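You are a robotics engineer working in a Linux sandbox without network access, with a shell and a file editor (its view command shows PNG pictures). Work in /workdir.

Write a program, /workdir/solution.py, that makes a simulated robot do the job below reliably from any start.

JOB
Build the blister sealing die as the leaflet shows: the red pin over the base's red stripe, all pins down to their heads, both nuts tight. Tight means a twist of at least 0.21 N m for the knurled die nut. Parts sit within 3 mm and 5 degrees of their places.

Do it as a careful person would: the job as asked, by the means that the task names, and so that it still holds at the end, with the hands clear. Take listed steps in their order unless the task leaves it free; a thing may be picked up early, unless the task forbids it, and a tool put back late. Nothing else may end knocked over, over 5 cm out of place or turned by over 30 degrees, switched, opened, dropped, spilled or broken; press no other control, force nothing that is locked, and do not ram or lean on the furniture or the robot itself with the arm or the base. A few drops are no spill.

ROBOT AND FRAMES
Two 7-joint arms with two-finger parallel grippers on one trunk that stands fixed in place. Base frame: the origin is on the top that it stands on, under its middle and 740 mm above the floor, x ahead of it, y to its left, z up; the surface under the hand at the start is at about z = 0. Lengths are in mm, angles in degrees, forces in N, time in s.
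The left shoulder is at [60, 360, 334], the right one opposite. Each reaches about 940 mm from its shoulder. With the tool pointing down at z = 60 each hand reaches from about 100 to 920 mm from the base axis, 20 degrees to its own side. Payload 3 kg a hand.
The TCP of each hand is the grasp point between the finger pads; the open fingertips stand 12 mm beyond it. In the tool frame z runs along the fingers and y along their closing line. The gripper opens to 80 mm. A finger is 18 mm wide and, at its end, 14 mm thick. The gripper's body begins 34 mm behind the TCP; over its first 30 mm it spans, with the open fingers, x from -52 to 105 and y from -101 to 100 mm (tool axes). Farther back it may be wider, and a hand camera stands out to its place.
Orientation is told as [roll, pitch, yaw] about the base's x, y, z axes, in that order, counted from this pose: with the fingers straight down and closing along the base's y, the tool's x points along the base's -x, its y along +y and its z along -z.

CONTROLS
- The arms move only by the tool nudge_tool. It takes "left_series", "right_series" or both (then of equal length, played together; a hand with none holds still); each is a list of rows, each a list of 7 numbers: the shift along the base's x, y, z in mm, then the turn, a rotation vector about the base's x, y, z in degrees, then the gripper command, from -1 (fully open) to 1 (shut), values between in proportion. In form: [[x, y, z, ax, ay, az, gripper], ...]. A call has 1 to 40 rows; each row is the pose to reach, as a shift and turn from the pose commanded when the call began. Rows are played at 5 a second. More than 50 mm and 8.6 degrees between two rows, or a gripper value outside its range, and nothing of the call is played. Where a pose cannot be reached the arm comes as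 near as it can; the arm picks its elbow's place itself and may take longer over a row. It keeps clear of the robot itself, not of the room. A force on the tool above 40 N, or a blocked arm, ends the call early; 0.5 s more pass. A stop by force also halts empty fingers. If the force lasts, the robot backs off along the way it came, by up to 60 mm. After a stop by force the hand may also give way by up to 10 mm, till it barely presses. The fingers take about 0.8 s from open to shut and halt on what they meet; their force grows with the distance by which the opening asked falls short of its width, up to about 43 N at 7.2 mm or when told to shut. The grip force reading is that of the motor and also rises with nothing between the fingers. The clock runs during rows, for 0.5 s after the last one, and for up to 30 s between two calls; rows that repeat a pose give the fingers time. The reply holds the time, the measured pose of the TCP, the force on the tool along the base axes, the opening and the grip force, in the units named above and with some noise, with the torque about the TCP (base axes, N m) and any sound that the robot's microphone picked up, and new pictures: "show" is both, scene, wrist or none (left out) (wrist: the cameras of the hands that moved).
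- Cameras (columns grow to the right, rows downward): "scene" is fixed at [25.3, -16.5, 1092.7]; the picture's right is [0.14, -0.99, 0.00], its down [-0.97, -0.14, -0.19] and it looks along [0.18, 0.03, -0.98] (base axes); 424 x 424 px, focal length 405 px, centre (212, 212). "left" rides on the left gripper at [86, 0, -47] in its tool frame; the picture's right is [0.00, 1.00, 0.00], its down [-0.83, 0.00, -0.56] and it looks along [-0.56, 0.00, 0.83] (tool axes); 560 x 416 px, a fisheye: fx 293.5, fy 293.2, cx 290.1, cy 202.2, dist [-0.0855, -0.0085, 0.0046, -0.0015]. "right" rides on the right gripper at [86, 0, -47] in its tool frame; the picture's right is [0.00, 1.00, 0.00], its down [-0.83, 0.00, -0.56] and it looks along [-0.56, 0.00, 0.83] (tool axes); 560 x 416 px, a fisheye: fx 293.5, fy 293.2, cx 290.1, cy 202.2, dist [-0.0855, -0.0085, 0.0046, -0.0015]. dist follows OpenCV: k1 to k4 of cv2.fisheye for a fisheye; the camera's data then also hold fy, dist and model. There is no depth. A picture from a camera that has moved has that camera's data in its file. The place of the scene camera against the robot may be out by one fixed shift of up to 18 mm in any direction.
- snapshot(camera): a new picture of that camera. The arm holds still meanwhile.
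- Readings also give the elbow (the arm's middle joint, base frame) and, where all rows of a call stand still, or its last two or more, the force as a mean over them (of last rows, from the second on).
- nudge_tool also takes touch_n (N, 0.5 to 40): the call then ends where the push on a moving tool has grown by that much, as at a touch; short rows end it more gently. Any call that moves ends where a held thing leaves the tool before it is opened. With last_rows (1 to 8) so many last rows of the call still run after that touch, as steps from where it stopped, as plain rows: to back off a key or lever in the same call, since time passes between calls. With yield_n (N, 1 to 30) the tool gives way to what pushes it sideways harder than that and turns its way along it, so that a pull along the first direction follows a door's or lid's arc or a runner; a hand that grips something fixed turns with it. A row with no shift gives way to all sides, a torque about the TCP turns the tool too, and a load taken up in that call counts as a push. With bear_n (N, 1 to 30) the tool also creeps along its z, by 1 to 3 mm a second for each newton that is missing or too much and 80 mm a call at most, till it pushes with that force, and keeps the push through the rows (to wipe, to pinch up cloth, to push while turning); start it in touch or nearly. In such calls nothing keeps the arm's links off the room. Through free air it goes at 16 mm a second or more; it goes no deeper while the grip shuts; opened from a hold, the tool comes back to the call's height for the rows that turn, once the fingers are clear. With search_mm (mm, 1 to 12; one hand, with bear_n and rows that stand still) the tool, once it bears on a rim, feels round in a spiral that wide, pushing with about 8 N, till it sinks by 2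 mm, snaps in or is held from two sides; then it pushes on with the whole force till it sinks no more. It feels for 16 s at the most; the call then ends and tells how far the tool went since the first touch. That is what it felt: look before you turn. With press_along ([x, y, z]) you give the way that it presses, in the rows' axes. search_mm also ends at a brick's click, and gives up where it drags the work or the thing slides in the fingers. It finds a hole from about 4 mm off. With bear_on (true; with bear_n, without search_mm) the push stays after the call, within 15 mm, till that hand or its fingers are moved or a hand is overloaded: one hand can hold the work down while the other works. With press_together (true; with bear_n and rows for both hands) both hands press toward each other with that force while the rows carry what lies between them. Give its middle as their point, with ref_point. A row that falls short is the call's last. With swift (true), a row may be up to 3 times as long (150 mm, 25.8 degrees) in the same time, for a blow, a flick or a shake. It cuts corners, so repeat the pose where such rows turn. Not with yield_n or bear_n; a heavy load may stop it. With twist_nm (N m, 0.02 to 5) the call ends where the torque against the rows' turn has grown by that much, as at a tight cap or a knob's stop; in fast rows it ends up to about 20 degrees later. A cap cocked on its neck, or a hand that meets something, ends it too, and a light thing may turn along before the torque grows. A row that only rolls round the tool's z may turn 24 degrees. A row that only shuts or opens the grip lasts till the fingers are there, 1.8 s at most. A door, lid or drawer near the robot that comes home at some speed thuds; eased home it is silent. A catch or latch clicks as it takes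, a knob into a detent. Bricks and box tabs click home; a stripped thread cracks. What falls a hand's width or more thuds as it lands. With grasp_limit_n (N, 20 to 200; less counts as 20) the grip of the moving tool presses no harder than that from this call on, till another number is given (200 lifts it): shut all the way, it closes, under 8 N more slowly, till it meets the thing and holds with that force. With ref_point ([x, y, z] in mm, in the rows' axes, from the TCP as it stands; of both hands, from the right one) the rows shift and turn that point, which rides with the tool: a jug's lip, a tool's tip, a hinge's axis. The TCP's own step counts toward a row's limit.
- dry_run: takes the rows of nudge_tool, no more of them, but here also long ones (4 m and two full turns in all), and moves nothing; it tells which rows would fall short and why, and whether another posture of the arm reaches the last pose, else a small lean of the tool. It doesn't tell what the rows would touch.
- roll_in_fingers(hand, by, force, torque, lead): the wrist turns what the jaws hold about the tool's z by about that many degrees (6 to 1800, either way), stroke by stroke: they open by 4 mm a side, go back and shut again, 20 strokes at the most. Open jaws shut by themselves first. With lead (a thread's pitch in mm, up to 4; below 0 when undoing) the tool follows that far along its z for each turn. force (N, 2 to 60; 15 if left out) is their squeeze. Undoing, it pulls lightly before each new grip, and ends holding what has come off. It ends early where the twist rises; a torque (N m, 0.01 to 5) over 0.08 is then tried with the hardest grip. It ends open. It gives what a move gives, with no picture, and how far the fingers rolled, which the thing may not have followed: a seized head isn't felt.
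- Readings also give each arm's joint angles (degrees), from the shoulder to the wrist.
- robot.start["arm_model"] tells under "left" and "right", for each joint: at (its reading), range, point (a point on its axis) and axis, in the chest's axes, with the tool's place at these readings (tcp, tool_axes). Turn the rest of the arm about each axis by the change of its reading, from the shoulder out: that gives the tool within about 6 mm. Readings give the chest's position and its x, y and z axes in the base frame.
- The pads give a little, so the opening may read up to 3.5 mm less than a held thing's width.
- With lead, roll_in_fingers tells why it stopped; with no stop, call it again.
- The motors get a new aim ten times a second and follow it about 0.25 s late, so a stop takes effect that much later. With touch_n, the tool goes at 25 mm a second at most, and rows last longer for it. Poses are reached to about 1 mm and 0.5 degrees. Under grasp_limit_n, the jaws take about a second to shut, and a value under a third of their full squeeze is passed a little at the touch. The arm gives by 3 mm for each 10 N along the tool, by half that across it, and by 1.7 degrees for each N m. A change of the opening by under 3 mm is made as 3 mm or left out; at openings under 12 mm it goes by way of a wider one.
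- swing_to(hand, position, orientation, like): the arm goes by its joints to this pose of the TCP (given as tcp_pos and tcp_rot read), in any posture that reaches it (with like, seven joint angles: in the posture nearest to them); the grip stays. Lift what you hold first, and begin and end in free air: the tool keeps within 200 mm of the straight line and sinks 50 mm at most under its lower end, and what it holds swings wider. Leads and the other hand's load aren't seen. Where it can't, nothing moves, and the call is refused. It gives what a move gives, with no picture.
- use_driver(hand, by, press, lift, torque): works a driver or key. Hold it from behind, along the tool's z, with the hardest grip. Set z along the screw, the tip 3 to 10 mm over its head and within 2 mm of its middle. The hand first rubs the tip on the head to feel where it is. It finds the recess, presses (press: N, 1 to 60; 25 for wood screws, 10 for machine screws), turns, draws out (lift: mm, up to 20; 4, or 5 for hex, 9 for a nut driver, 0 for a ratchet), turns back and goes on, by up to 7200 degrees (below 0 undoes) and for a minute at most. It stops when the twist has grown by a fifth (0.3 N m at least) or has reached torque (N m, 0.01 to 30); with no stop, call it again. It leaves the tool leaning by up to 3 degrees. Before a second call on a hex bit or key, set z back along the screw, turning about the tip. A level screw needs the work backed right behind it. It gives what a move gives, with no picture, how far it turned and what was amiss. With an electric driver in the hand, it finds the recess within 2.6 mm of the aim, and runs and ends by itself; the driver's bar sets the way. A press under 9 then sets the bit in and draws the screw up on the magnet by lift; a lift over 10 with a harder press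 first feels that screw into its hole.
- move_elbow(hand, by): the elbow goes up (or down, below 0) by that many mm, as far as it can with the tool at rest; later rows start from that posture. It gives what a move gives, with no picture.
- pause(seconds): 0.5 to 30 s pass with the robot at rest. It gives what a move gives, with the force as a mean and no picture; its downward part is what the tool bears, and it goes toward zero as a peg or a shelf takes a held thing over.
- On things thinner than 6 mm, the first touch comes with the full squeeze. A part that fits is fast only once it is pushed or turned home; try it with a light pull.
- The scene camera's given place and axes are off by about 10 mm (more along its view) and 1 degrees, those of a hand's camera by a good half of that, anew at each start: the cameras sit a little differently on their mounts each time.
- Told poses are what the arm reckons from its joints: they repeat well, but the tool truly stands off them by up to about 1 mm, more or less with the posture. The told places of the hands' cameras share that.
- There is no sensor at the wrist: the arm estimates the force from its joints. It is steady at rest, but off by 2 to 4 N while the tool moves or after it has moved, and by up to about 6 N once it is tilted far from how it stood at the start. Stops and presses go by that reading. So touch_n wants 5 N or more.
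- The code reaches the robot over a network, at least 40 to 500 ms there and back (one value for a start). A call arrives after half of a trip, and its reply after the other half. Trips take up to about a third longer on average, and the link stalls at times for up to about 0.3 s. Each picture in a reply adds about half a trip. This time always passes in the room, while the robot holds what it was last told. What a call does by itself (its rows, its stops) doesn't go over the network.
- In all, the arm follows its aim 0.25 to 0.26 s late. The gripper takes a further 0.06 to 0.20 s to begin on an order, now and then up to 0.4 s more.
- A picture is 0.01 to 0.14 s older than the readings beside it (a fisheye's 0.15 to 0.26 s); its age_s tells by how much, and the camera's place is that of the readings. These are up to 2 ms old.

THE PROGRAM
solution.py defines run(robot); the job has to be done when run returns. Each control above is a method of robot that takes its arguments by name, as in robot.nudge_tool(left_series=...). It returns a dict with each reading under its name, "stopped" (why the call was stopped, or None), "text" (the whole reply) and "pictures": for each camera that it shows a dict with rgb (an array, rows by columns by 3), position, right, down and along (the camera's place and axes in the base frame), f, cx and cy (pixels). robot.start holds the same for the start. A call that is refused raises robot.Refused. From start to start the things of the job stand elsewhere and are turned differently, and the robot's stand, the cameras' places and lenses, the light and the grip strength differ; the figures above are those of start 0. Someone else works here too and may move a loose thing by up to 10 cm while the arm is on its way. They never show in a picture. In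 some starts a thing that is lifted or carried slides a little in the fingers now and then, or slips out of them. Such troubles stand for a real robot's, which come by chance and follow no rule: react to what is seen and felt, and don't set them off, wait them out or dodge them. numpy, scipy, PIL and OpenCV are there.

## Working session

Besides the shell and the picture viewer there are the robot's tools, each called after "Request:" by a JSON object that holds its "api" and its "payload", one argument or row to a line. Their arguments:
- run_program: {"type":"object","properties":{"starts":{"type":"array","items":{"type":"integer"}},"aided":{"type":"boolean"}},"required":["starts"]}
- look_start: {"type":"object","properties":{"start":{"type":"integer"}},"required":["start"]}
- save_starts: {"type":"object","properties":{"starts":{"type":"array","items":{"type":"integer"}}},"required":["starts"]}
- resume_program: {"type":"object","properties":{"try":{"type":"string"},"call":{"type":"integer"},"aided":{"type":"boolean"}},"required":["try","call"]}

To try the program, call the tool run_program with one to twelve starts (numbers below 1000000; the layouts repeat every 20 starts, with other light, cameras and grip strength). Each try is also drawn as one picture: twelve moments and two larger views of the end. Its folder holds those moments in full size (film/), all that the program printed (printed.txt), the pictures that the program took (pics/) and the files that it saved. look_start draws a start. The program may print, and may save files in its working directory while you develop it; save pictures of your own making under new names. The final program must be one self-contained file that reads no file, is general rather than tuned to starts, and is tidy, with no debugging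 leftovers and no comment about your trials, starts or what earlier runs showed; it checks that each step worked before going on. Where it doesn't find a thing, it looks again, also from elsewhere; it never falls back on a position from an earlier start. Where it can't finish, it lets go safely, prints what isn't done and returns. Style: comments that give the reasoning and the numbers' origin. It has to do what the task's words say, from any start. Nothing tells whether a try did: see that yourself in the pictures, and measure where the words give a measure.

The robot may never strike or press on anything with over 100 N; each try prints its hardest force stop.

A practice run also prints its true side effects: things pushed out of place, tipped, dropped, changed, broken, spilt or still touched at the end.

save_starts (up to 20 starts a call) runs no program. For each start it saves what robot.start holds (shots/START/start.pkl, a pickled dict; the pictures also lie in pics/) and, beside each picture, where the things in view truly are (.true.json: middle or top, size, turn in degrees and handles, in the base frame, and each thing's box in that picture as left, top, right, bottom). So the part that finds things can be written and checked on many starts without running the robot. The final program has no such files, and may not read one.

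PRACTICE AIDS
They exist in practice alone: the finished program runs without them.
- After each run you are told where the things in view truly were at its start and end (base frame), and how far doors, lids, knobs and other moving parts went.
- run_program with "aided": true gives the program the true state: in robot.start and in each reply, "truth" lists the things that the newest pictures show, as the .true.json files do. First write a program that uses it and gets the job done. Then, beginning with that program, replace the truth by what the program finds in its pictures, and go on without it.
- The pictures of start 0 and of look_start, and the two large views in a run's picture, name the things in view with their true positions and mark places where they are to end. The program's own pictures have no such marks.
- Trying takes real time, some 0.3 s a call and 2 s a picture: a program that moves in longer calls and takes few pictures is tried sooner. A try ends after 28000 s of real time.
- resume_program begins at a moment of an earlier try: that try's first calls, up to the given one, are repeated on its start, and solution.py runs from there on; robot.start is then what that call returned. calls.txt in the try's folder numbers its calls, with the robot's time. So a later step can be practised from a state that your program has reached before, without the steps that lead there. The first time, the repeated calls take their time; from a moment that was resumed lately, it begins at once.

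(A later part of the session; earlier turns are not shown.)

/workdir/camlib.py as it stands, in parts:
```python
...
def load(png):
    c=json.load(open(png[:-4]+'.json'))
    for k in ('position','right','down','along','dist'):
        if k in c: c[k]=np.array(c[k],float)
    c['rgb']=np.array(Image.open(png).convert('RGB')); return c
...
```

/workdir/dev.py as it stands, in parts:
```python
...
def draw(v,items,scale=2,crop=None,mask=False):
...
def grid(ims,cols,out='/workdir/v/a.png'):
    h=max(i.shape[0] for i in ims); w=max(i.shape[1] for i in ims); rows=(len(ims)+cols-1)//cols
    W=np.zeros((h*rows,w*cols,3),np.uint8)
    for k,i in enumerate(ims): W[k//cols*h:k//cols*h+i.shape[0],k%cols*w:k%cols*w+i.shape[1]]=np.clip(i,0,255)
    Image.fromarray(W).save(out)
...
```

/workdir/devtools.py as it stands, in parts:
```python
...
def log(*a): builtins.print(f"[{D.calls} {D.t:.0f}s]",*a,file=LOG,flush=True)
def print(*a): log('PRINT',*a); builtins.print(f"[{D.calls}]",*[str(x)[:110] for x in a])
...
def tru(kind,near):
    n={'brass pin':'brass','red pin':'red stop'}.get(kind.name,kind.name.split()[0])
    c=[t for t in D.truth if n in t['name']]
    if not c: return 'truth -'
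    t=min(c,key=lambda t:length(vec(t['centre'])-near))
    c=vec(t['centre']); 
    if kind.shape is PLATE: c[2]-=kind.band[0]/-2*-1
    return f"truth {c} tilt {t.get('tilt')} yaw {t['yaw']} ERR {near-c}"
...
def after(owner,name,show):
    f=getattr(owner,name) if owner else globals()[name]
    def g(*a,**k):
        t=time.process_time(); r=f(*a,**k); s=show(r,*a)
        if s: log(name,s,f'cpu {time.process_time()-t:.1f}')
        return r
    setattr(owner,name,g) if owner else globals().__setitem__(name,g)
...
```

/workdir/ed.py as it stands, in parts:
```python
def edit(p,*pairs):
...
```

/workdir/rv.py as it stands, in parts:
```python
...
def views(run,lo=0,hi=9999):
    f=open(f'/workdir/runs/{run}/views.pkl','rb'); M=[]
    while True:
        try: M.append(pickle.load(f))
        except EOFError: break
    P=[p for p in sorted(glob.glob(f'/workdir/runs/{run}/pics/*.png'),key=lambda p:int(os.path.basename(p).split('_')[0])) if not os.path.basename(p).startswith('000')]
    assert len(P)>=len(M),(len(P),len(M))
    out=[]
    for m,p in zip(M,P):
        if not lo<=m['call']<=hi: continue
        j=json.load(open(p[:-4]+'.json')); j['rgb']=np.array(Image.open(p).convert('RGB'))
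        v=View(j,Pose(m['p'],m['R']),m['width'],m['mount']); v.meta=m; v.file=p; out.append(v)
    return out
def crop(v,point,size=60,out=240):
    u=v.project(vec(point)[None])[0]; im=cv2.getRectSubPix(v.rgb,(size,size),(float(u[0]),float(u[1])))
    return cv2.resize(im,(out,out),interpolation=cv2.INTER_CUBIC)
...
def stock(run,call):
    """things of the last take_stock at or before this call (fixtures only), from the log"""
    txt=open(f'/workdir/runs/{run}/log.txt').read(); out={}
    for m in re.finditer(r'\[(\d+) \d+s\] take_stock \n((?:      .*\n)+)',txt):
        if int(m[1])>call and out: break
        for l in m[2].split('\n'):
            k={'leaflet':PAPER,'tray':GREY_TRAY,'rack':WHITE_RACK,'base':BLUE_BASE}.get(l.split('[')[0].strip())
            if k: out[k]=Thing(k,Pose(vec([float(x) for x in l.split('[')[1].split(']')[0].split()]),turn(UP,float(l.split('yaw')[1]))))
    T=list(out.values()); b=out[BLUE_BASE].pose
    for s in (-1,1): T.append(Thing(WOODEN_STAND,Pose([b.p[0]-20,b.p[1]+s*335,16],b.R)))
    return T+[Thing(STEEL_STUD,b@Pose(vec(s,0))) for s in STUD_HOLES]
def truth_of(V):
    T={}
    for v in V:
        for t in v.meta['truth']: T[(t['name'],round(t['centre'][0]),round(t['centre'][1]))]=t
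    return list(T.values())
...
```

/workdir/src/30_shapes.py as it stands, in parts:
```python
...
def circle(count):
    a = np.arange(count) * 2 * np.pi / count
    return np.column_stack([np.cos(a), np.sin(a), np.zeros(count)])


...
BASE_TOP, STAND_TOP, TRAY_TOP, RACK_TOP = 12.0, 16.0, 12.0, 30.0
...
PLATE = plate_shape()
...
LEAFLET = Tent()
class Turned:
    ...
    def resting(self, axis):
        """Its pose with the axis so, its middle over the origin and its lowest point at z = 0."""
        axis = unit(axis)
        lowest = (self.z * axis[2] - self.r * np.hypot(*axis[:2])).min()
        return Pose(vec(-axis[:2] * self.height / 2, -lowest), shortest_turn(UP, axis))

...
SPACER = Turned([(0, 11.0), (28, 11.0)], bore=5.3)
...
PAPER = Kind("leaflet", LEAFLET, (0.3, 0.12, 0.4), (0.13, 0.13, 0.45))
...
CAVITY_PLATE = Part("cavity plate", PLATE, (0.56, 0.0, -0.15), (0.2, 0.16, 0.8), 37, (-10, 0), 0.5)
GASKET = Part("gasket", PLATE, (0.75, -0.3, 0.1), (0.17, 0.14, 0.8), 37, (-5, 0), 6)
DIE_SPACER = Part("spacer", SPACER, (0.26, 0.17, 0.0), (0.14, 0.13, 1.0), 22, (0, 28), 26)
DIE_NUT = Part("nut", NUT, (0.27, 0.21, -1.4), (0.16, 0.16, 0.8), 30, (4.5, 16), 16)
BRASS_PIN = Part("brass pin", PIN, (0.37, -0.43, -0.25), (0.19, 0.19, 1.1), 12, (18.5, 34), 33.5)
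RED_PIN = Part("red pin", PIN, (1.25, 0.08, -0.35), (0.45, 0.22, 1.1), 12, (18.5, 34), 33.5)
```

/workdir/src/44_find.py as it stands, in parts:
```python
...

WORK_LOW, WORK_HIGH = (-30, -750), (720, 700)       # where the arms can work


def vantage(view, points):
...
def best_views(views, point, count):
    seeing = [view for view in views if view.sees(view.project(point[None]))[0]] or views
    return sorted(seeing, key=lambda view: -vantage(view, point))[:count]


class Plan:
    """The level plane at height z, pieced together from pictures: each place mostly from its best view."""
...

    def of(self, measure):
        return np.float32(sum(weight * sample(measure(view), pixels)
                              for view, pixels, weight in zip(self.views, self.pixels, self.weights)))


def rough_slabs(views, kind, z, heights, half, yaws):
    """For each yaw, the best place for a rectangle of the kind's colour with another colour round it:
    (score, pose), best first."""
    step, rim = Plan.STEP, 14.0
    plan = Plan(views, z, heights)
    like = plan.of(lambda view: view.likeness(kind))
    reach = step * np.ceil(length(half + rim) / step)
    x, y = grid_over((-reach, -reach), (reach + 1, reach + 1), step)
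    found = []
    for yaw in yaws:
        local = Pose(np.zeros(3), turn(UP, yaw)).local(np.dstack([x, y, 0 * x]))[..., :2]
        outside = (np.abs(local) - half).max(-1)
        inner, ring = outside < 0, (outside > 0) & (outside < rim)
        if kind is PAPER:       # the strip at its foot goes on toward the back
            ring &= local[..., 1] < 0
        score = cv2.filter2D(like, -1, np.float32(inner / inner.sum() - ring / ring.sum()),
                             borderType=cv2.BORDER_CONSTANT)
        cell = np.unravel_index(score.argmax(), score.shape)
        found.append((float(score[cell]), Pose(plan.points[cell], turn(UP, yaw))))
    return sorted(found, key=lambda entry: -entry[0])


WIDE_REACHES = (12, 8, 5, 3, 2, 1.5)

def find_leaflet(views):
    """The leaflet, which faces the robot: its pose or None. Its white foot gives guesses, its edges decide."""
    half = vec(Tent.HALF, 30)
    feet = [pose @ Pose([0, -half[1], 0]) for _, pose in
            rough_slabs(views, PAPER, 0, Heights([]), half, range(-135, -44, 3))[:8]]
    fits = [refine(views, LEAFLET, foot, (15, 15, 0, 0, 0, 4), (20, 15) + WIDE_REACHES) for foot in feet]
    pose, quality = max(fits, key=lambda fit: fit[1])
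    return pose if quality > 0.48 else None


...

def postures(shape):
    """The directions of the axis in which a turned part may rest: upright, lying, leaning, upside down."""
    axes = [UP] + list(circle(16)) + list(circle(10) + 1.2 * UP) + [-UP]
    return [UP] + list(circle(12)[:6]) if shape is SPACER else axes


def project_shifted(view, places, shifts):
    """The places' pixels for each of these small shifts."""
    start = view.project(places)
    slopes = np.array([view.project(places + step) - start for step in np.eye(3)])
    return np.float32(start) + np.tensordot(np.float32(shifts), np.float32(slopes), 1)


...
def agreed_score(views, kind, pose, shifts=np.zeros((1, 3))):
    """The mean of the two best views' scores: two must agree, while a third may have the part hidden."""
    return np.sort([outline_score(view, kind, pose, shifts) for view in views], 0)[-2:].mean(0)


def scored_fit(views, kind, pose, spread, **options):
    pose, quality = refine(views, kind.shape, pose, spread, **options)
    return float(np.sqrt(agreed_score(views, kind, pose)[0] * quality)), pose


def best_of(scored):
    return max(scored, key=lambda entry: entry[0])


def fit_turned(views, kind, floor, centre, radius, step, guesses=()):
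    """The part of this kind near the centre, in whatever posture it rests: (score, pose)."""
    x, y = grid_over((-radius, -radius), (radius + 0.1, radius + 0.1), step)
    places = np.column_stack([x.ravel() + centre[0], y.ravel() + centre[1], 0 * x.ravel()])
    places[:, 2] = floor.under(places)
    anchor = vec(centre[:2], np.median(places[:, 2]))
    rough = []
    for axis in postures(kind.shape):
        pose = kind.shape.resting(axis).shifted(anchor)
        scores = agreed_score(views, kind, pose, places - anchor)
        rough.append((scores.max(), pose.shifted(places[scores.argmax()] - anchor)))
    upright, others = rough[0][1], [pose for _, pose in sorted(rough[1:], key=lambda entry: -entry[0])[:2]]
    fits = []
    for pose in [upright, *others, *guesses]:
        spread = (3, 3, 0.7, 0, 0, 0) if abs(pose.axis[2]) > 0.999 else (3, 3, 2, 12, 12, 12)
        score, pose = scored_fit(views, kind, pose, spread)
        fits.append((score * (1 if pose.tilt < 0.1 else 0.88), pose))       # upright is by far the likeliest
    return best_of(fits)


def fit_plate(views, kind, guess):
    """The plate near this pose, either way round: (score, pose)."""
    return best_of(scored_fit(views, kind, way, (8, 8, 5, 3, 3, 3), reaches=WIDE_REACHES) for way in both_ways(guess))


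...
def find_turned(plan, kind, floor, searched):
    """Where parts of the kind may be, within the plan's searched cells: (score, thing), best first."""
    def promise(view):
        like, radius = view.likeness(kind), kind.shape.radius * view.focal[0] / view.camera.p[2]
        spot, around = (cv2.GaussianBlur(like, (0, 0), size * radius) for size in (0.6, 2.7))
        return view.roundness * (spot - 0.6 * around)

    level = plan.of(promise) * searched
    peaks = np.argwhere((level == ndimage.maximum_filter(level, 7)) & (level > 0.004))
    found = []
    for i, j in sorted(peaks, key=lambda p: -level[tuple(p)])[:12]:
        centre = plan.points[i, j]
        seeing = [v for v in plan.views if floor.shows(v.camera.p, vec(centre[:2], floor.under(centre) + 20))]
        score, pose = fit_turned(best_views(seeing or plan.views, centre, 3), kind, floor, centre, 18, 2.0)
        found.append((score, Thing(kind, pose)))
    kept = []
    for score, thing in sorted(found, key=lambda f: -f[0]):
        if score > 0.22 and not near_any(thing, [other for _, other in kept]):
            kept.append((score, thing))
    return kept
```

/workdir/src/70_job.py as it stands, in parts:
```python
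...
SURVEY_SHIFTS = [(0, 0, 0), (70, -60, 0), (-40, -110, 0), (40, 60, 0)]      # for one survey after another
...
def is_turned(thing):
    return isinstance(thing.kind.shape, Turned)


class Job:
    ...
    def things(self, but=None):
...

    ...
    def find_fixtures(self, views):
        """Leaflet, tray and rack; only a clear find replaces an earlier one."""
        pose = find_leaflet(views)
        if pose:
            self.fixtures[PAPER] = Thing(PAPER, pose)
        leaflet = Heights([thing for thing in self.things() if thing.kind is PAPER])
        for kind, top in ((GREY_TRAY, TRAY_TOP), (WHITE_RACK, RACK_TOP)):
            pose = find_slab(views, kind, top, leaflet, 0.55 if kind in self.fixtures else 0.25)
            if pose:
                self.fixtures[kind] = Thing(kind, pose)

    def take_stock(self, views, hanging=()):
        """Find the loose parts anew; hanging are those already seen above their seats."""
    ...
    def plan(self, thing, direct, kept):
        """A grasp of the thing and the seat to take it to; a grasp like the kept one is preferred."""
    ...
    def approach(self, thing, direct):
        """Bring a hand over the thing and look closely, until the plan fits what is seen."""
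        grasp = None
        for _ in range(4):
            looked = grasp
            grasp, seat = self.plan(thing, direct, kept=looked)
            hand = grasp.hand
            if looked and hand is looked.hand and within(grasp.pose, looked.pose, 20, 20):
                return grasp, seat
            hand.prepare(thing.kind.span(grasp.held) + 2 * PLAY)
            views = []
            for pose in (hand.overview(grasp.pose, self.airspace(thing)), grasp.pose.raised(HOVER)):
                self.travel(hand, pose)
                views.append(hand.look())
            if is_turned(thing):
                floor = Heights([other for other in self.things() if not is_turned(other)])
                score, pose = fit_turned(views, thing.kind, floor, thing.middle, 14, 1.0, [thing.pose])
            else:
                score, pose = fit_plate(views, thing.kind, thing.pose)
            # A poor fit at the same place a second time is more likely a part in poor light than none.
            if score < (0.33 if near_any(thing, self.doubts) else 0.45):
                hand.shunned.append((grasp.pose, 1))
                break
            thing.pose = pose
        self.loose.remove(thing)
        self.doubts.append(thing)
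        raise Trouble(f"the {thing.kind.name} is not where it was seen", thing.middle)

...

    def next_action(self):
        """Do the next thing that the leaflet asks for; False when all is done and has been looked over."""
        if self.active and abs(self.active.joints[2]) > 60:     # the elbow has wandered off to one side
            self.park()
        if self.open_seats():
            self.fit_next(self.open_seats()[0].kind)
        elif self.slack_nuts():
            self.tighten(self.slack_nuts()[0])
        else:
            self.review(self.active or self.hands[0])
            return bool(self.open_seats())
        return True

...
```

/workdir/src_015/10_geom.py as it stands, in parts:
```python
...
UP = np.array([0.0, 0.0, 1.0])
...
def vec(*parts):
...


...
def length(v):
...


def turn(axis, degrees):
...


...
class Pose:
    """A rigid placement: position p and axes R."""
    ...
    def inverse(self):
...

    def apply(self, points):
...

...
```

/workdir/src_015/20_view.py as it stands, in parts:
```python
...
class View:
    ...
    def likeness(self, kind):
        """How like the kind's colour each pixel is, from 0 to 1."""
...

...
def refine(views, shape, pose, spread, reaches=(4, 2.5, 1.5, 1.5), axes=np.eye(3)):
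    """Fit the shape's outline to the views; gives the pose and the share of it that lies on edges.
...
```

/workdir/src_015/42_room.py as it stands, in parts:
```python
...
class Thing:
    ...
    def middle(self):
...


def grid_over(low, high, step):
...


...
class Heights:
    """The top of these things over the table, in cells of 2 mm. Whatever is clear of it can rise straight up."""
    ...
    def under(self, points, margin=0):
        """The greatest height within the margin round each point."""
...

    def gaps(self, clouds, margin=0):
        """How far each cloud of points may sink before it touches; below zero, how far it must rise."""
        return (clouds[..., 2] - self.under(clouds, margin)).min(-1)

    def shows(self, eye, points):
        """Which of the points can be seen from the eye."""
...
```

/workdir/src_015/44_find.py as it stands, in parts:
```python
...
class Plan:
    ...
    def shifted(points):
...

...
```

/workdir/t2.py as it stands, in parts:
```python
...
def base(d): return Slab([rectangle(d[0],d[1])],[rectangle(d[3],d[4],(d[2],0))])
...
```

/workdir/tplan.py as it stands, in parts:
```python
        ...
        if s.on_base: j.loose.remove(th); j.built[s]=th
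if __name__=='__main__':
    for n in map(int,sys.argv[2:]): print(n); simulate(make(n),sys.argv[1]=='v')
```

View /workdir/v/a.png

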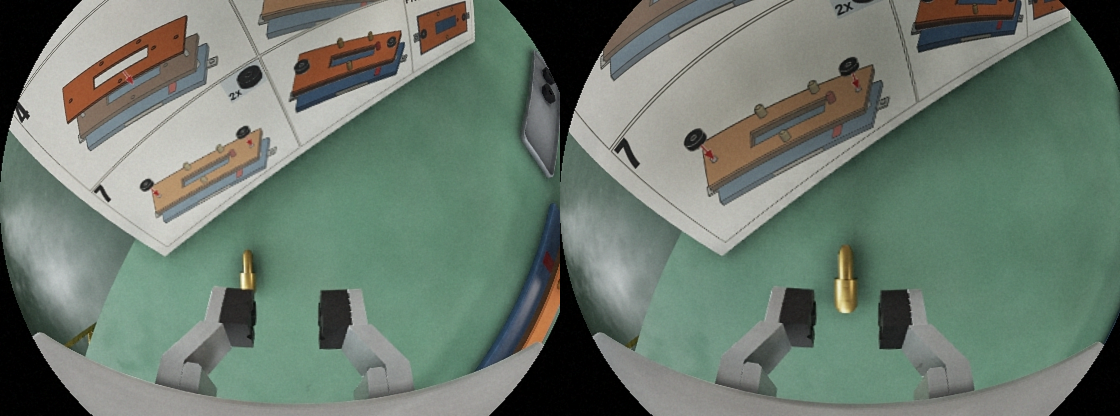

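```bash
cd /workdir
cat > tstock.py <<'EOF'
# tstock.py part nparts [filter]: replay take_stock of recorded recoveries
from rv import *
import sys,builtins
NAMED={n:v for n,v in globals().items() if isinstance(v,(Kind,Slab,Turned))}
def load_job(path):
    class Load(pickle.Unpickler):
        def persistent_load(s,n): return None if n=='robot' else itertools.cycle(SURVEY_SHIFTS) if n=='cycle' else globals()[n.split()[-1]]
    return Load(open(path,'rb')).load()
def states(run,name): return sorted(int(p.split('_')[-1][:-4]) for p in glob.glob(f'/workdir/runs/{run}/state_{name}_*.pkl'))
def kind_of(t):
    n=t['name']
    return BRASS_PIN if 'brass' in n else RED_PIN if 'red stop' in n else DIE_NUT if 'nut' in n else DIE_SPACER if 'spacer' in n else GASKET if 'gasket' in n else CAVITY_PLATE if 'cavity' in n else None
def cases(pattern):
    for d in sorted(glob.glob('/workdir/runs/'+pattern)):
        run=os.path.basename(d); nxt=states(run,'next_action'); txt=open(d+'/log.txt').read()
        for n in states(run,'recover'):
            m=[k for k in nxt if k>n]
            if m and re.search(rf'\[{n} \d+s\] PRINT the [a-z ]+ slipped',txt): yield run,n,m[0]
if __name__=='__main__':
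  part,parts=int(sys.argv[1]),int(sys.argv[2]); _ft=find_turned; FOUND={}
  def find_turned(plan,kind,*a):
    FOUND[kind]=r=_ft(plan,kind,*a); return r
  for i,(run,n,m) in enumerate(cases(sys.argv[3] if len(sys.argv)>3 else '0[12][0-9]_start*')):
    if i%parts!=part: continue
    job=load_job(f'runs/{run}/state_recover_{n}.pkl'); after=load_job(f'runs/{run}/state_next_action_{m}.pkl')
    job.built={job.seats[after.seats.index(s)]:t for s,t in after.built.items()}
    job.fixtures[PAPER]=load_job(f"runs/{run}/state_next_action_{states(run,'next_action')[0]}.pkl").fixtures[PAPER]; leaf=job.fixtures[PAPER].pose
    V=views(run,n,m); t0=time.process_time(); FOUND.clear(); job.take_stock(V); cpu=time.process_time()-t0
    T=[t for t in truth_of(V) if kind_of(t)]; out=[]
    if length(job.fixtures[PAPER].pose.p-leaf.p)>8: out.append(f'leaflet {job.fixtures[PAPER].pose.p}')
    used=[]
    for t in T:
        k=kind_of(t); c=vec(t['centre'])
        if any(b.kind is k and length((b.middle-c)[:2])<6 and abs(b.middle[2]-c[2])<9 for b in job.built.values()): continue
        c[2]+=-k.band[0]/2 if k.shape is PLATE else 0
        L=[l for l in job.loose if l.kind is k]; l=min(L,key=lambda l:length(l.middle-c)) if L else None
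        sc=[s for s,f in FOUND.get(k,[]) if length(f.middle-c)<15]
        false=max([s for s,f in FOUND.get(k,[]) if all(length(f.middle-vec(u['centre']))>15 for u in T)]+[0])
        tilt=t.get('tilt') or 0
        dt=l and min(abs(l.pose.tilt-tilt),abs(180-l.pose.tilt-tilt) if k is DIE_SPACER else 999)
        bad=l is None or length(l.middle-c)>4.5 or dt>14
        if bad or tilt>5: out.append(f"{'BAD ' if bad else ''}{k.name}@{c.astype(int)}/{tilt} err {l and length(l.middle-c):.1f} dt {dt:.0f} s {max(sc+[0]):.2f} f {false:.2f}" if l else f'BAD {k.name} {c} none')
    print(run[4:],n,f'{cpu:.0f}s',re.sub(r'\s+',' ',' | '.join(out)).replace('[ ','['),flush=True)
EOF
(python tstock.py 0 2 > /tmp/a0.txt 2>&1 &  python tstock.py 1 2 > /tmp/a1.txt 2>&1; wait); sort -V /tmp/a0.txt /tmp/a1.txt | cut -c1-260
```

```text
start0 122 23s leaflet [-51.73 480.29 0. ] | brass pin@[392 -95 6]/90 err 0.8 dt 6 s 0.00 f 0.00 | spacer@[380 -14 11]/90 err 1.9 dt 2 s 0.00 f 0.00
start0 204 25s brass pin@[392 -95 6]/90 err 2.3 dt 10 s 0.00 f 0.00 | brass pin@[102 69 6]/90 err 1.9 dt 4 s 0.00 f 0.00 | spacer@[182 128 11]/90 err 1.7 dt 1 s 0.00 f 0.00
start0 287 24s leaflet [-68.81 489.76 0. ] | brass pin@[392 -95 6]/90 err 0.8 dt 6 s 0.00 f 0.00 | brass pin@[102 69 6]/90 err 1.6 dt 6 s 0.00 f 0.00 | red pin@[397 86 6]/90 err 1.2 dt 0 s 0.00 f 0.00 | spacer@[356 65 23]/89 err 1.0 dt 1 s 0.00 f 0.00
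start0 369 25s brass pin@[392 -95 6]/90 err 1.5 dt 9 s 0.00 f 0.00 | BAD brass pin@[102 69 6]/90 err 325.1 dt 90 s 0.00 f 0.00 | BAD red pin@[397 86 6]/90 err 12.3 dt 52 s 0.00 f 0.00 | spacer@[396 114 11]/90 err 0.9 dt 0 s 0.00 f 0.00
start0 445 24s leaflet [-75.9 481.12 0. ] | brass pin@[392 -95 6]/90 err 2.6 dt 8 s 0.00 f 0.00 | brass pin@[102 69 6]/90 err 1.6 dt 7 s 0.00 f 0.00 | red pin@[397 86 6]/90 err 0.8 dt 1 s 0.00 f 0.00 | spacer@[394 113 11]/90 err 0.7 dt 3 s 0.00 f 0.00
start0 571 25s leaflet [608.72 0.19 0. ] | brass pin@[392 -95 6]/90 err 2.6 dt 8 s 0.00 f 0.00 | brass pin@[102 69 6]/90 err 1.5 dt 5 s 0.00 f 0.00 | red pin@[557 -43 6]/90 err 1.9 dt 2 s 0.00 f 0.00 | BAD spacer@[321 79 23]/90 err 275.3 dt 14 s 0.00 f 0.00
start1 258 27s BAD gasket [259. -145. 55.5] none
start4 187 19s gasket@[277 -208 42]/15 err 1.4 dt 0 s 0.00 f 0.00
start4 357 20s BAD brass pin@[291 23 18]/90 err 763.7 dt 6 s 0.00 f 0.00
start5 161 21s 
start5 285 20s 
start5 363 21s brass pin@[355 24 6]/90 err 2.5 dt 6 s 0.00 f 0.00
start5 473 20s leaflet [-102.65 469.71 0. ] | brass pin@[453 95 6]/90 err 0.9 dt 5 s 0.00 f 0.00
start5 554 19s leaflet [527.71 -116.89 0. ] | brass pin@[455 -3 6]/90 err 1.1 dt 6 s 0.00 f 0.00
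start5 785 12s leaflet [529. -117.44 0. ]
start12 147 23s brass pin@[282 -71 18]/90 err 2.1 dt 7 s 0.00 f 0.00
start12 217 24s brass pin@[291 -63 18]/90 err 1.2 dt 10 s 0.00 f 0.00
start12 293 21s brass pin@[213 -108 18]/90 err 1.9 dt 4 s 0.00 f 0.00
start12 377 23s brass pin@[388 -106 6]/90 err 0.8 dt 2 s 0.00 f 0.00
start12 457 23s brass pin@[388 -106 6]/90 err 0.6 dt 0 s 0.00 f 0.00
start12 631 20s brass pin@[473 256 6]/90 err 0.8 dt 1 s 0.00 f 0.00
start12 789 18s brass pin@[386 -162 6]/90 err 0.3 dt 1 s 0.00 f 0.00
start13 220 19s 
start13 302 20s leaflet [-119.14 432.65 0. ] | brass pin@[104 -102 6]/90 err 1.7 dt 7 s 0.00 f 0.00
start13 557 20s leaflet [576.31 -190.02 0. ] | brass pin@[577 -22 6]/90 err 1.3 dt 7 s 0.00 f 0.00
start13 726 18s leaflet [575.23 -186.67 0. ] | brass pin@[340 -31 6]/90 err 0.6 dt 1 s 0.00 f 0.00 | BAD brass pin@[577 -22 6]/90 err 237.6 dt 1 s 0.00 f 0.00
start13 906 21s leaflet [574.58 -188.62 0. ] | brass pin@[340 -31 6]/90 err 1.0 dt 0 s 0.00 f 0.00 | brass pin@[400 -21 6]/90 err 1.2 dt 0 s 0.00 f 0.00
start13 988 18s leaflet [574.5 -188.03 0. ] | brass pin@[517 6 6]/90 err 1.1 dt 0 s 0.00 f 0.00 | brass pin@[400 -21 6]/90 err 1.1 dt 0 s 0.00 f 0.00
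start14 243 18s BAD brass pin@[372 -169 11]/112 err 388.1 dt 112 s 0.00 f 0.00
start15 89 25s BAD brass pin@[28 146 18]/0 err 23.1 dt 79 s 0.00 f 0.00
start15 90 25s BAD brass pin@[28 146 18]/0 err 26.9 dt 78 s 0.00 f 0.00 | spacer@[365 -140 11]/90 err 2.1 dt 3 s 0.00 f 0.00
start15 171 25s 
start15 173 24s 
start15 248 24s 
start15 350 18s gasket@[220 -365 42]/15 err 0.9 dt 0 s 0.00 f 0.00
start18 97 25s 
start18 260 18s 
start18 392 15s 
start18 529 11s nut@[439 -307 15]/28 err 1.7 dt 1 s 0.00 f 0.00
start18 639 10s BAD nut@[444 -487 19]/90 err 680.9 dt 52 s 0.00 f 0.00
```

```bash
cd /workdir && cat ed.py && python - <<'EOF'
from ed import edit
edit('tstock.py',("""    FOUND[kind]=r=_ft(plan,kind,*a); return r
""","""    FOUND[kind]=r=_ft(plan,kind,*a); return r
  import dev; dev.find_turned=find_turned
"""))
edit('src/44_find.py',
(("def fit_turned(views, kind, floor, centre","def fit_plate(views"),'''def climb(views, kind, pose):
    """The best fitting pose that small tips of the axis and small shifts lead to from this one."""
    shifts, middle = np.array(list(itertools.product((-3, -1.5, 0, 1.5, 3), repeat=3))), Pose(kind.shape.middle)
    best = 0.0
    for _ in range(5):
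        tipped = [pose @ middle @ Pose(np.zeros(3), turn(axis, 11)) @ middle.inverse() for axis in circle(4)]
        scores = np.array([agreed_score(views, kind, trial, shifts) for trial in [pose] + tipped])
        if scores.max() < best + 0.01:
            break
        trial, shift = np.unravel_index(scores.argmax(), scores.shape)
        best, pose = scores.max(), ([pose] + tipped)[trial].shifted(shifts[shift])
    return pose


def fit_turned(views, kind, levels, centre, radius, step, guesses=()):
    """The part of this kind near the centre, in whatever posture it rests on one of the levels: (score, pose)."""
    x, y = grid_over((-radius, -radius), (radius + 0.1, radius + 0.1), step)
    shifts = np.column_stack([x.ravel(), y.ravel(), 0 * x.ravel()])

    def rough(axes):
        found = []
        for axis, level in itertools.product(axes, levels):
            pose = kind.shape.resting(axis).shifted(vec(centre[:2], level))
            scores = agreed_score(views, kind, pose, shifts)
            found.append((scores.max(), pose.shifted(shifts[scores.argmax()])))
        return [pose for _, pose in sorted(found, key=lambda entry: -entry[0])]

    fits = [scored_fit(views, kind, pose, (3, 3, 0.7, 0, 0, 0)) for pose in rough([UP])]
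    if best_of(fits)[0] < 0.7:
        for pose in [*rough(postures(kind.shape))[:4], *guesses]:
            if abs(pose.axis[2]) > 0.999:
                score, pose = scored_fit(views, kind, pose, (3, 3, 0.7, 0, 0, 0))
            else:
                score, pose = scored_fit(views, kind, climb(views, kind, pose), (3, 3, 2, 12, 12, 12))
            fits.append((0.88 * score, pose))       # upright is by far the likeliest
    return best_of(fits)


'''),
(("def postures(shape)","def project_shifted"),'''def postures(shape):
    """The directions of the axis in which a fallen part may rest: lying, leaning either way, upside down."""
    if shape is SPACER:
        return [*circle(12)[:6], *(circle(8) + UP)]
    return [*circle(16), *(circle(10) + UP), *(circle(10) - 0.6 * UP), -UP]


'''),
("""        seeing = [v for v in plan.views if floor.shows(v.camera.p, vec(centre[:2], floor.under(centre) + 20))]
        score, pose = fit_turned(best_views(seeing or plan.views, centre, 3), kind, floor, centre, 18, 2.0)
        found.append((score, Thing(kind, pose)))
""","""        levels = floor.levels(centre)
        seeing = [v for v in plan.views if floor.shows(v.camera.p, vec(centre[:2], floor.under(centre) + 20))]
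        score, pose = fit_turned(best_views(seeing or plan.views, centre, 3), kind, levels, centre, 18, 2.0)
        if searched[plan.cell(pose.apply(kind.shape.middle))]:
            found.append((score, Thing(kind, pose)))
"""),
("""    def of(self, measure):""","""    def cell(self, point):
        return tuple(np.clip(np.rint((point[:2] - WORK_LOW) / self.STEP).astype(int), 0, np.subtract(self.points.shape[:2], 1)))

    def of(self, measure):"""),
("""    feet = [pose @ Pose([0, -half[1], 0]) for _, pose in
            rough_slabs(views, PAPER, 0, Heights([]), half, range(-135, -44, 3))[:8]]
    fits = [refine(views, LEAFLET, foot, (15, 15, 0, 0, 0, 4), (20, 15) + WIDE_REACHES) for foot in feet]
    pose, quality = max(fits, key=lambda fit: fit[1])
    return pose if quality > 0.48 else None
""","""    feet = [pose @ Pose([0, -half[1], 0]) for _, pose in
            rough_slabs(views, PAPER, 0, Heights([]), half, range(-135, -44, 3))[:8]]
    fits = [refine(views, LEAFLET, foot, (15, 15, 0, 0, 0, 4), (20, 15) + WIDE_REACHES) for foot in feet + known]
    pose, quality = max(fits, key=lambda fit: fit[1])
    return pose if quality > 0.48 else None
"""),
("""def find_leaflet(views):
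    \"\"\"The leaflet, which faces the robot: its pose or None. Its white foot gives guesses, its edges decide.\"\"\"""",
"""def find_leaflet(views, known):
    \"\"\"The leaflet, which faces the robot: its pose or None. Its white foot and the known poses give guesses,
    its edges decide.\"\"\""""),
("""    like = plan.of(lambda view: view.likeness(kind))
""","""    like = plan.of(lambda view: view.likeness(kind))
    if kind is PAPER:       # the robot is white as well
        like *= plan.points[..., 0] > ROBOT_FRONT
"""),
("WORK_LOW, WORK_HIGH = (-30, -750), (720, 700)       # where the arms can work\n","WORK_LOW, WORK_HIGH = (-30, -750), (720, 700)       # where the arms can work\nROBOT_FRONT = 250       # the arms' feet and shoulders, seen against the table, stay behind this x\n"),
)
edit('src/42_room.py',
("""    def gaps(self""","""    def levels(self, point):
        \"\"\"The heights on which a small part near the point may rest: the greatest there, the least round about,
        and, since the die is hollow, that of its base.\"\"\"
        heights = self.under(point + np.vstack([0 * UP, 10 * circle(8), 22 * circle(8)]))
        levels = [heights[0], heights.min(), *([BASE_TOP] if heights.max() > 45 else [])]
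        return list({round(level / 3): level for level in levels}.values())

    def gaps(self"""))
edit('src/70_job.py',
("pose = find_leaflet(views)","pose = find_leaflet(views, [thing.pose for thing in self.things() if thing.kind is PAPER])"),
("fit_turned(views, thing.kind, floor, thing.middle, 14, 1.0, [thing.pose])","fit_turned(views, thing.kind, floor.levels(thing.middle), thing.middle, 14, 1.0, [thing.pose])"))
EOF
(python tstock.py 0 2 > /tmp/a0.txt 2>&1 &  python tstock.py 1 2 > /tmp/a1.txt 2>&1; wait); sort -V /tmp/a0.txt /tmp/a1.txt | cut -c1-260
```

```text
def edit(p,*pairs):
    p='/workdir/'+p; s=open(p).read()
    for a,b in pairs:
        if isinstance(a,tuple):
            assert s.count(a[0])==1,(s.count(a[0]),a[0]); i=s.index(a[0]); j=s.index(a[1],i); s=s[:i]+b+s[j:]
        else:
            assert s.count(a)==1,(s.count(a),a); s=s.replace(a,b)
    open(p,'w').write(s)
Still running in the background as job /tmp/bash_jobs.1000/dffad65fbd38 (pid 7119).
```

```bash
cd /workdir && cat tplan.py
```

```text
# offline planner test on all layouts, with a fake robot that only says yes to dry runs
from dev import *
import json
class Fake:
    class Refused(Exception): pass
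    def __init__(s,st): s.start=st
def layout(n):
    T={}
    for f in glob.glob(f'/workdir/shots/{n}/**/*.true.json',recursive=True):
        d=json.load(open(f)); d=d if isinstance(d,list) else d.get('things',d)
        for t in d: T[(t['name'],round(t['centre'][0]),round(t['centre'][1]))]=t
    return list(T.values())
def tp(p):
    r=Rotation.from_matrix(p.R@TOOL_DOWN).as_euler('xyz',degrees=True); return f"{p.p.round()} {r[1:].round()}"
def make(n):
    j=Job(Fake(pickle.load(open(f'/workdir/shots/{n}/start.pkl','rb')))); T=layout(n); 
    
    def wr(t,*plan): j.last=plan; return True
    j.within_reach=wr
    for t in T:
        c=vec(t['centre']); nm=t['name']; R=turn(UP,t['yaw'])
        if 'cavity' in nm:
            B=Pose([c[0]+20,c[1]-335,12],turn(UP,-90)); j.fixtures[BLUE_BASE]=Thing(BLUE_BASE,B)
            for h in j.hands: h.base=B
        if 'cavity' in nm or 'gasket' in nm:
            j.loose.append(Thing(CAVITY_PLATE if 'cav' in nm else GASKET,Pose(vec(c[:2],t['foot_top_z'][1]),R))); j.stands[nm]=Thing(WOODEN_STAND,Pose(vec(c[:2],16),R))
        elif 'leaflet' in nm: j.fixtures[PAPER]=Thing(PAPER,Pose(vec(c[:2],0),R)@Pose([0,-100,0]))
        elif 'tray' in nm: j.fixtures[GREY_TRAY]=Thing(GREY_TRAY,Pose(vec(c[:2],12),R))
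        else:
            k=BRASS_PIN if 'brass' in nm else RED_PIN if 'red' in nm else DIE_NUT if 'nut' in nm else DIE_SPACER
            ax=turn([1,0,0] if t['tilt']>60 else [0,-1,0],t['tilt'])@UP
            j.loose.append(Thing(k,k.shape.resting(ax).shifted(vec(c[:2],4 if k in(DIE_NUT,DIE_SPACER) else 0))))
    die=j.fixtures[BLUE_BASE].pose
    j.loose.sort(key=lambda thing: (thing.pose.tilt < 20, length(np.maximum(np.abs(die.local(thing.middle)[:2]) - BASE.half, 0))))
    return j
def simulate(j,verbose=True):
    n=0
    while j.open_seats() and n<20:
        n+=1; seats=j.open_seats(j.open_seats()[0].kind); th=next((t for t in j.loose if t.kind is seats[0].kind),None)
        if th is None: j.built[seats[0]]=Thing(seats[0].kind,seats[0].home(j.hands[0])); continue
        t0=time.time(); hem=seats[0].kind is CAVITY_PLATE and j.hemmed_in()
        if hem: th=hem[0]; seats=j.open_seats(th.kind); print('   hemmed',th.pose.p)
        try: j.plan(th,not hem,None); g,s,p=j.last
        except Trouble as e: print('   FAIL',e,th.pose.p); j.loose.remove(th); continue
        j.active=g.hand
        if verbose or g.cost+p.cost>1.5 or not s.on_base: print(f"   {th.kind.name[:6]:6} {g.hand.side[0]} {g.cost:.1f}+{p.cost:.1f} {tp(g.pose)} -> {tp(p.part@g.held.inverse())} short {p.short:.0f} {'' if s.on_base else 'REST'} {time.time()-t0:.1f}s")
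        th.pose=p.part
        if s.on_base: j.loose.remove(th); j.built[s]=th
if __name__=='__main__':
    for n in map(int,sys.argv[2:]): print(n); simulate(make(n),sys.argv[1]=='v')
```

```bash
cat > /workdir/tsum.sh <<'EOF'
sort -V /tmp/a0.txt /tmp/a1.txt | sed -E 's/brass pin/b/g; s/red pin/r/g; s/spacer/sp/g; s/ err / e/g; s/ dt /\//g; s/ s 0/ s/g; s/ f 0/ f/g; s/start//' | grep -E "@|BAD|leaf|rror" | cut -c1-230
EOF
sh /workdir/tsum.sh
```

```text
0 122 48s b@[392 -95 6]/90 e0.8/5 s.60 f.22 | sp@[380 -14 11]/90 e2.2/1 s.62 f.43
0 204 48s b@[392 -95 6]/90 e2.6/11 s.63 f.22 | b@[102 69 6]/90 e2.0/4 s.54 f.22 | sp@[182 128 11]/90 e1.7/2 s.59 f.53
0 287 47s b@[392 -95 6]/90 e1.0/4 s.60 f.24 | b@[102 69 6]/90 e1.7/7 s.51 f.24 | r@[397 86 6]/90 e1.1/0 s.60 f.33 | sp@[356 65 23]/89 e1.0/1 s.59 f.45
0 369 49s leaflet [515.52 30.32 0. ] | b@[392 -95 6]/90 e1.9/8 s.66 f.25 | b@[102 69 6]/90 e1.9/7 s.48 f.25 | BAD r@[397 86 6]/90 e12.6/41 s.55 f.40 | sp@[396 114 11]/90 e0.9/0 s.61 f.46
0 445 46s b@[392 -95 6]/90 e3.3/8 s.62 f.00 | b@[102 69 6]/90 e1.6/7 s.49 f.00 | r@[397 86 6]/90 e0.8/3 s.61 f.32 | sp@[394 113 11]/90 e0.3/1 s.53 f.43
0 571 51s leaflet [608.72 0.18 0. ] | b@[392 -95 6]/90 e4.1/8 s.66 f.00 | b@[102 69 6]/90 e1.5/5 s.51 f.00 | r@[557 -43 6]/90 e2.1/1 s.68 f.36 | BAD sp@[321 79 23]/90 e96.9/70 s.00 f.45
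1 258 42s BAD gasket [259. -145. 55.5] none
4 187 31s gasket@[277 -208 42]/15 e1.4/0 s.00 f.00
4 357 25s BAD b@[291 23 18]/90 e7.7/41 s.38 f.34
5 363 19s b@[355 24 6]/90 e3.0/6 s.57 f.38
5 473 19s b@[453 95 6]/90 e2.1/3 s.60 f.37
5 554 18s leaflet [527.71 -116.9 0. ] | b@[455 -3 6]/90 e1.9/5 s.51 f.38
5 785 11s leaflet [528.99 -117.45 0. ]
12 147 41s b@[282 -71 18]/90 e2.1/7 s.52 f.26
12 217 39s BAD b@[291 -63 18]/90 e9.1/33 s.54 f.29
12 293 36s b@[213 -108 18]/90 e1.6/11 s.47 f.27
12 377 41s b@[388 -106 6]/90 e1.0/3 s.54 f.27
12 457 36s b@[388 -106 6]/90 e0.6/0 s.52 f.28
12 631 27s b@[473 256 6]/90 e0.8/1 s.58 f.26
12 789 39s b@[386 -162 6]/90 e0.7/1 s.53 f.33
13 302 37s b@[104 -102 6]/90 e2.0/10 s.55 f.29
13 557 40s leaflet [576.31 -190.02 0. ] | b@[577 -22 6]/90 e1.3/5 s.53 f.36
13 726 40s leaflet [575.23 -186.67 0. ] | b@[340 -31 6]/90 e0.6/0 s.59 f.32 | b@[577 -22 6]/90 e1.3/4 s.55 f.32
13 906 41s leaflet [574.58 -188.62 0. ] | b@[340 -31 6]/90 e1.3/0 s.61 f.37 | b@[400 -21 6]/90 e1.3/1 s.60 f.37
13 988 39s leaflet [574.5 -188.03 0. ] | b@[517 6 6]/90 e0.8/3 s.59 f.36 | b@[400 -21 6]/90 e1.7/1 s.56 f.36
14 243 39s b@[372 -169 11]/112 e1.0/4 s.45 f.39
15 89 53s BAD b@[28 146 18]/0 e21.8/78 s.00 f.64
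15 90 45s BAD b@[28 146 18]/0 e30.4/77 s.00 f.68 | BAD sp@[365 -140 11]/90 e8.5/20 s.40 f.48
15 171 46s BAD sp@[386 -396 18]/0 e6.1/22 s.67 f.46
15 350 36s gasket@[220 -365 42]/15 e0.9/0 s.00 f.00
18 97 41s BAD sp@[416 -369 18]/0 e129.8/40 s.41 f.47
18 529 11s nut@[439 -307 15]/28 e1.7/2 s.61 f.28
18 639 11s nut@[444 -487 19]/90 e1.2/0 s.61 f.53
```

```bash
cd /workdir && cat > tcase.py <<'EOF'
# tcase.py "run n kind x y z" ...: fit one candidate and draw it
from tstock import *
import dev
ims=[]
for arg in sys.argv[1:]:
    run,n,k,*p=arg.split(); n=int(n); p=vec([float(x) for x in p]); kind={'b':BRASS_PIN,'r':RED_PIN,'s':DIE_SPACER,'n':DIE_NUT}[k]
    m=[q for q in states(run,'next_action') if q>n][0]
    job=load_job(f'runs/{run}/state_next_action_{m}.pkl'); V=views(run,n,m)
    floor=Heights([t for t in job.things() if not (is_turned(t) and t in job.loose)]); plan=Plan(V,20,floor,draped=True)
    searched=np.hypot(*(plan.points-p).transpose(2,0,1)[:2])<40
    used=[]; _f=dev.fit_turned
    def f(*a,**k): r=_f(*a,**k); used.append((a,r)); return r
    dev.fit_turned=f; t0=time.process_time(); found=find_turned(plan,kind,floor,searched); dev.fit_turned=_f
    print(arg,f'{time.process_time()-t0:.1f}s')
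    for a,r in used: print('   cand',a[3].round(),'levels',np.round(a[2]),'views',[v.meta['call'] for v in a[0]],f'-> {r[0]:.2f}',r[1].apply(kind.shape.middle).round(),round(r[1].tilt))
    if used:
        a,r=max(used,key=lambda u:u[1][0]); W=a[0][:4]; ims+=[draw(v,[(kind.shape,r[1])],3,220) for v in W]+[np.zeros((220,220,3))]*(4-len(W))
    else:
        ims+=[crop(v,p,73,220) for v in best_views(V,p,4)]
grid(ims,4)
EOF
python tcase.py "019_start0 369 r 397 86 6" "019_start0 571 s 321 79 23" "019_start12 217 b 291 -63 18" "019_start15 89 b 28 146 18" "017_start15 90 s 365 -140 11" "017_start15 171 s 386 -396 18" "019_start18 97 s 416 -369 18"
```

```text
019_start0 369 r 397 86 6 1.4s
   cand [390.  86.  20.] levels [0.] views [377, 373, 385] -> 0.55 [398.  89.  18.] 131
019_start0 571 s 321 79 23 1.4s
   cand [310.  82.  20.] levels [12.] views [591, 587, 583] -> 0.58 [321.  79.  26.] 89
   cand [334.  78.  20.] levels [12.] views [575, 579, 587] -> 0.60 [321.  79.  24.] 93
019_start12 217 b 291 -63 18 1.2s
   cand [286. -58.  20.] levels [12.] views [229, 237, 233] -> 0.54 [288. -63.  27.] 123
019_start15 89 b 28 146 18 0.9s
   cand [ 22. 154.  20.] levels [0.] views [123] -> 0.64 [ 17. 161.   6.] 78
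017_start15 90 s 365 -140 11 1.3s
   cand [ 354. -138.   20.] levels [0.] views [106, 122, 110] -> 0.40 [ 372. -140.    7.] 70
   cand [ 378. -142.   20.] levels [0.] views [106, 122, 135] -> 0.45 [ 371. -141.   10.] 64
017_start15 171 s 386 -396 18 1.1s
   cand [ 390. -402.   20.] levels [4.] views [227, 223, 215] -> 0.67 [ 388. -398.   23.] 22
019_start18 97 s 416 -369 18 1.0s
   cand [ 418. -378.   20.] levels [4.] views [153, 149, 106] -> 0.41 [ 415. -369.   20.] 0
```

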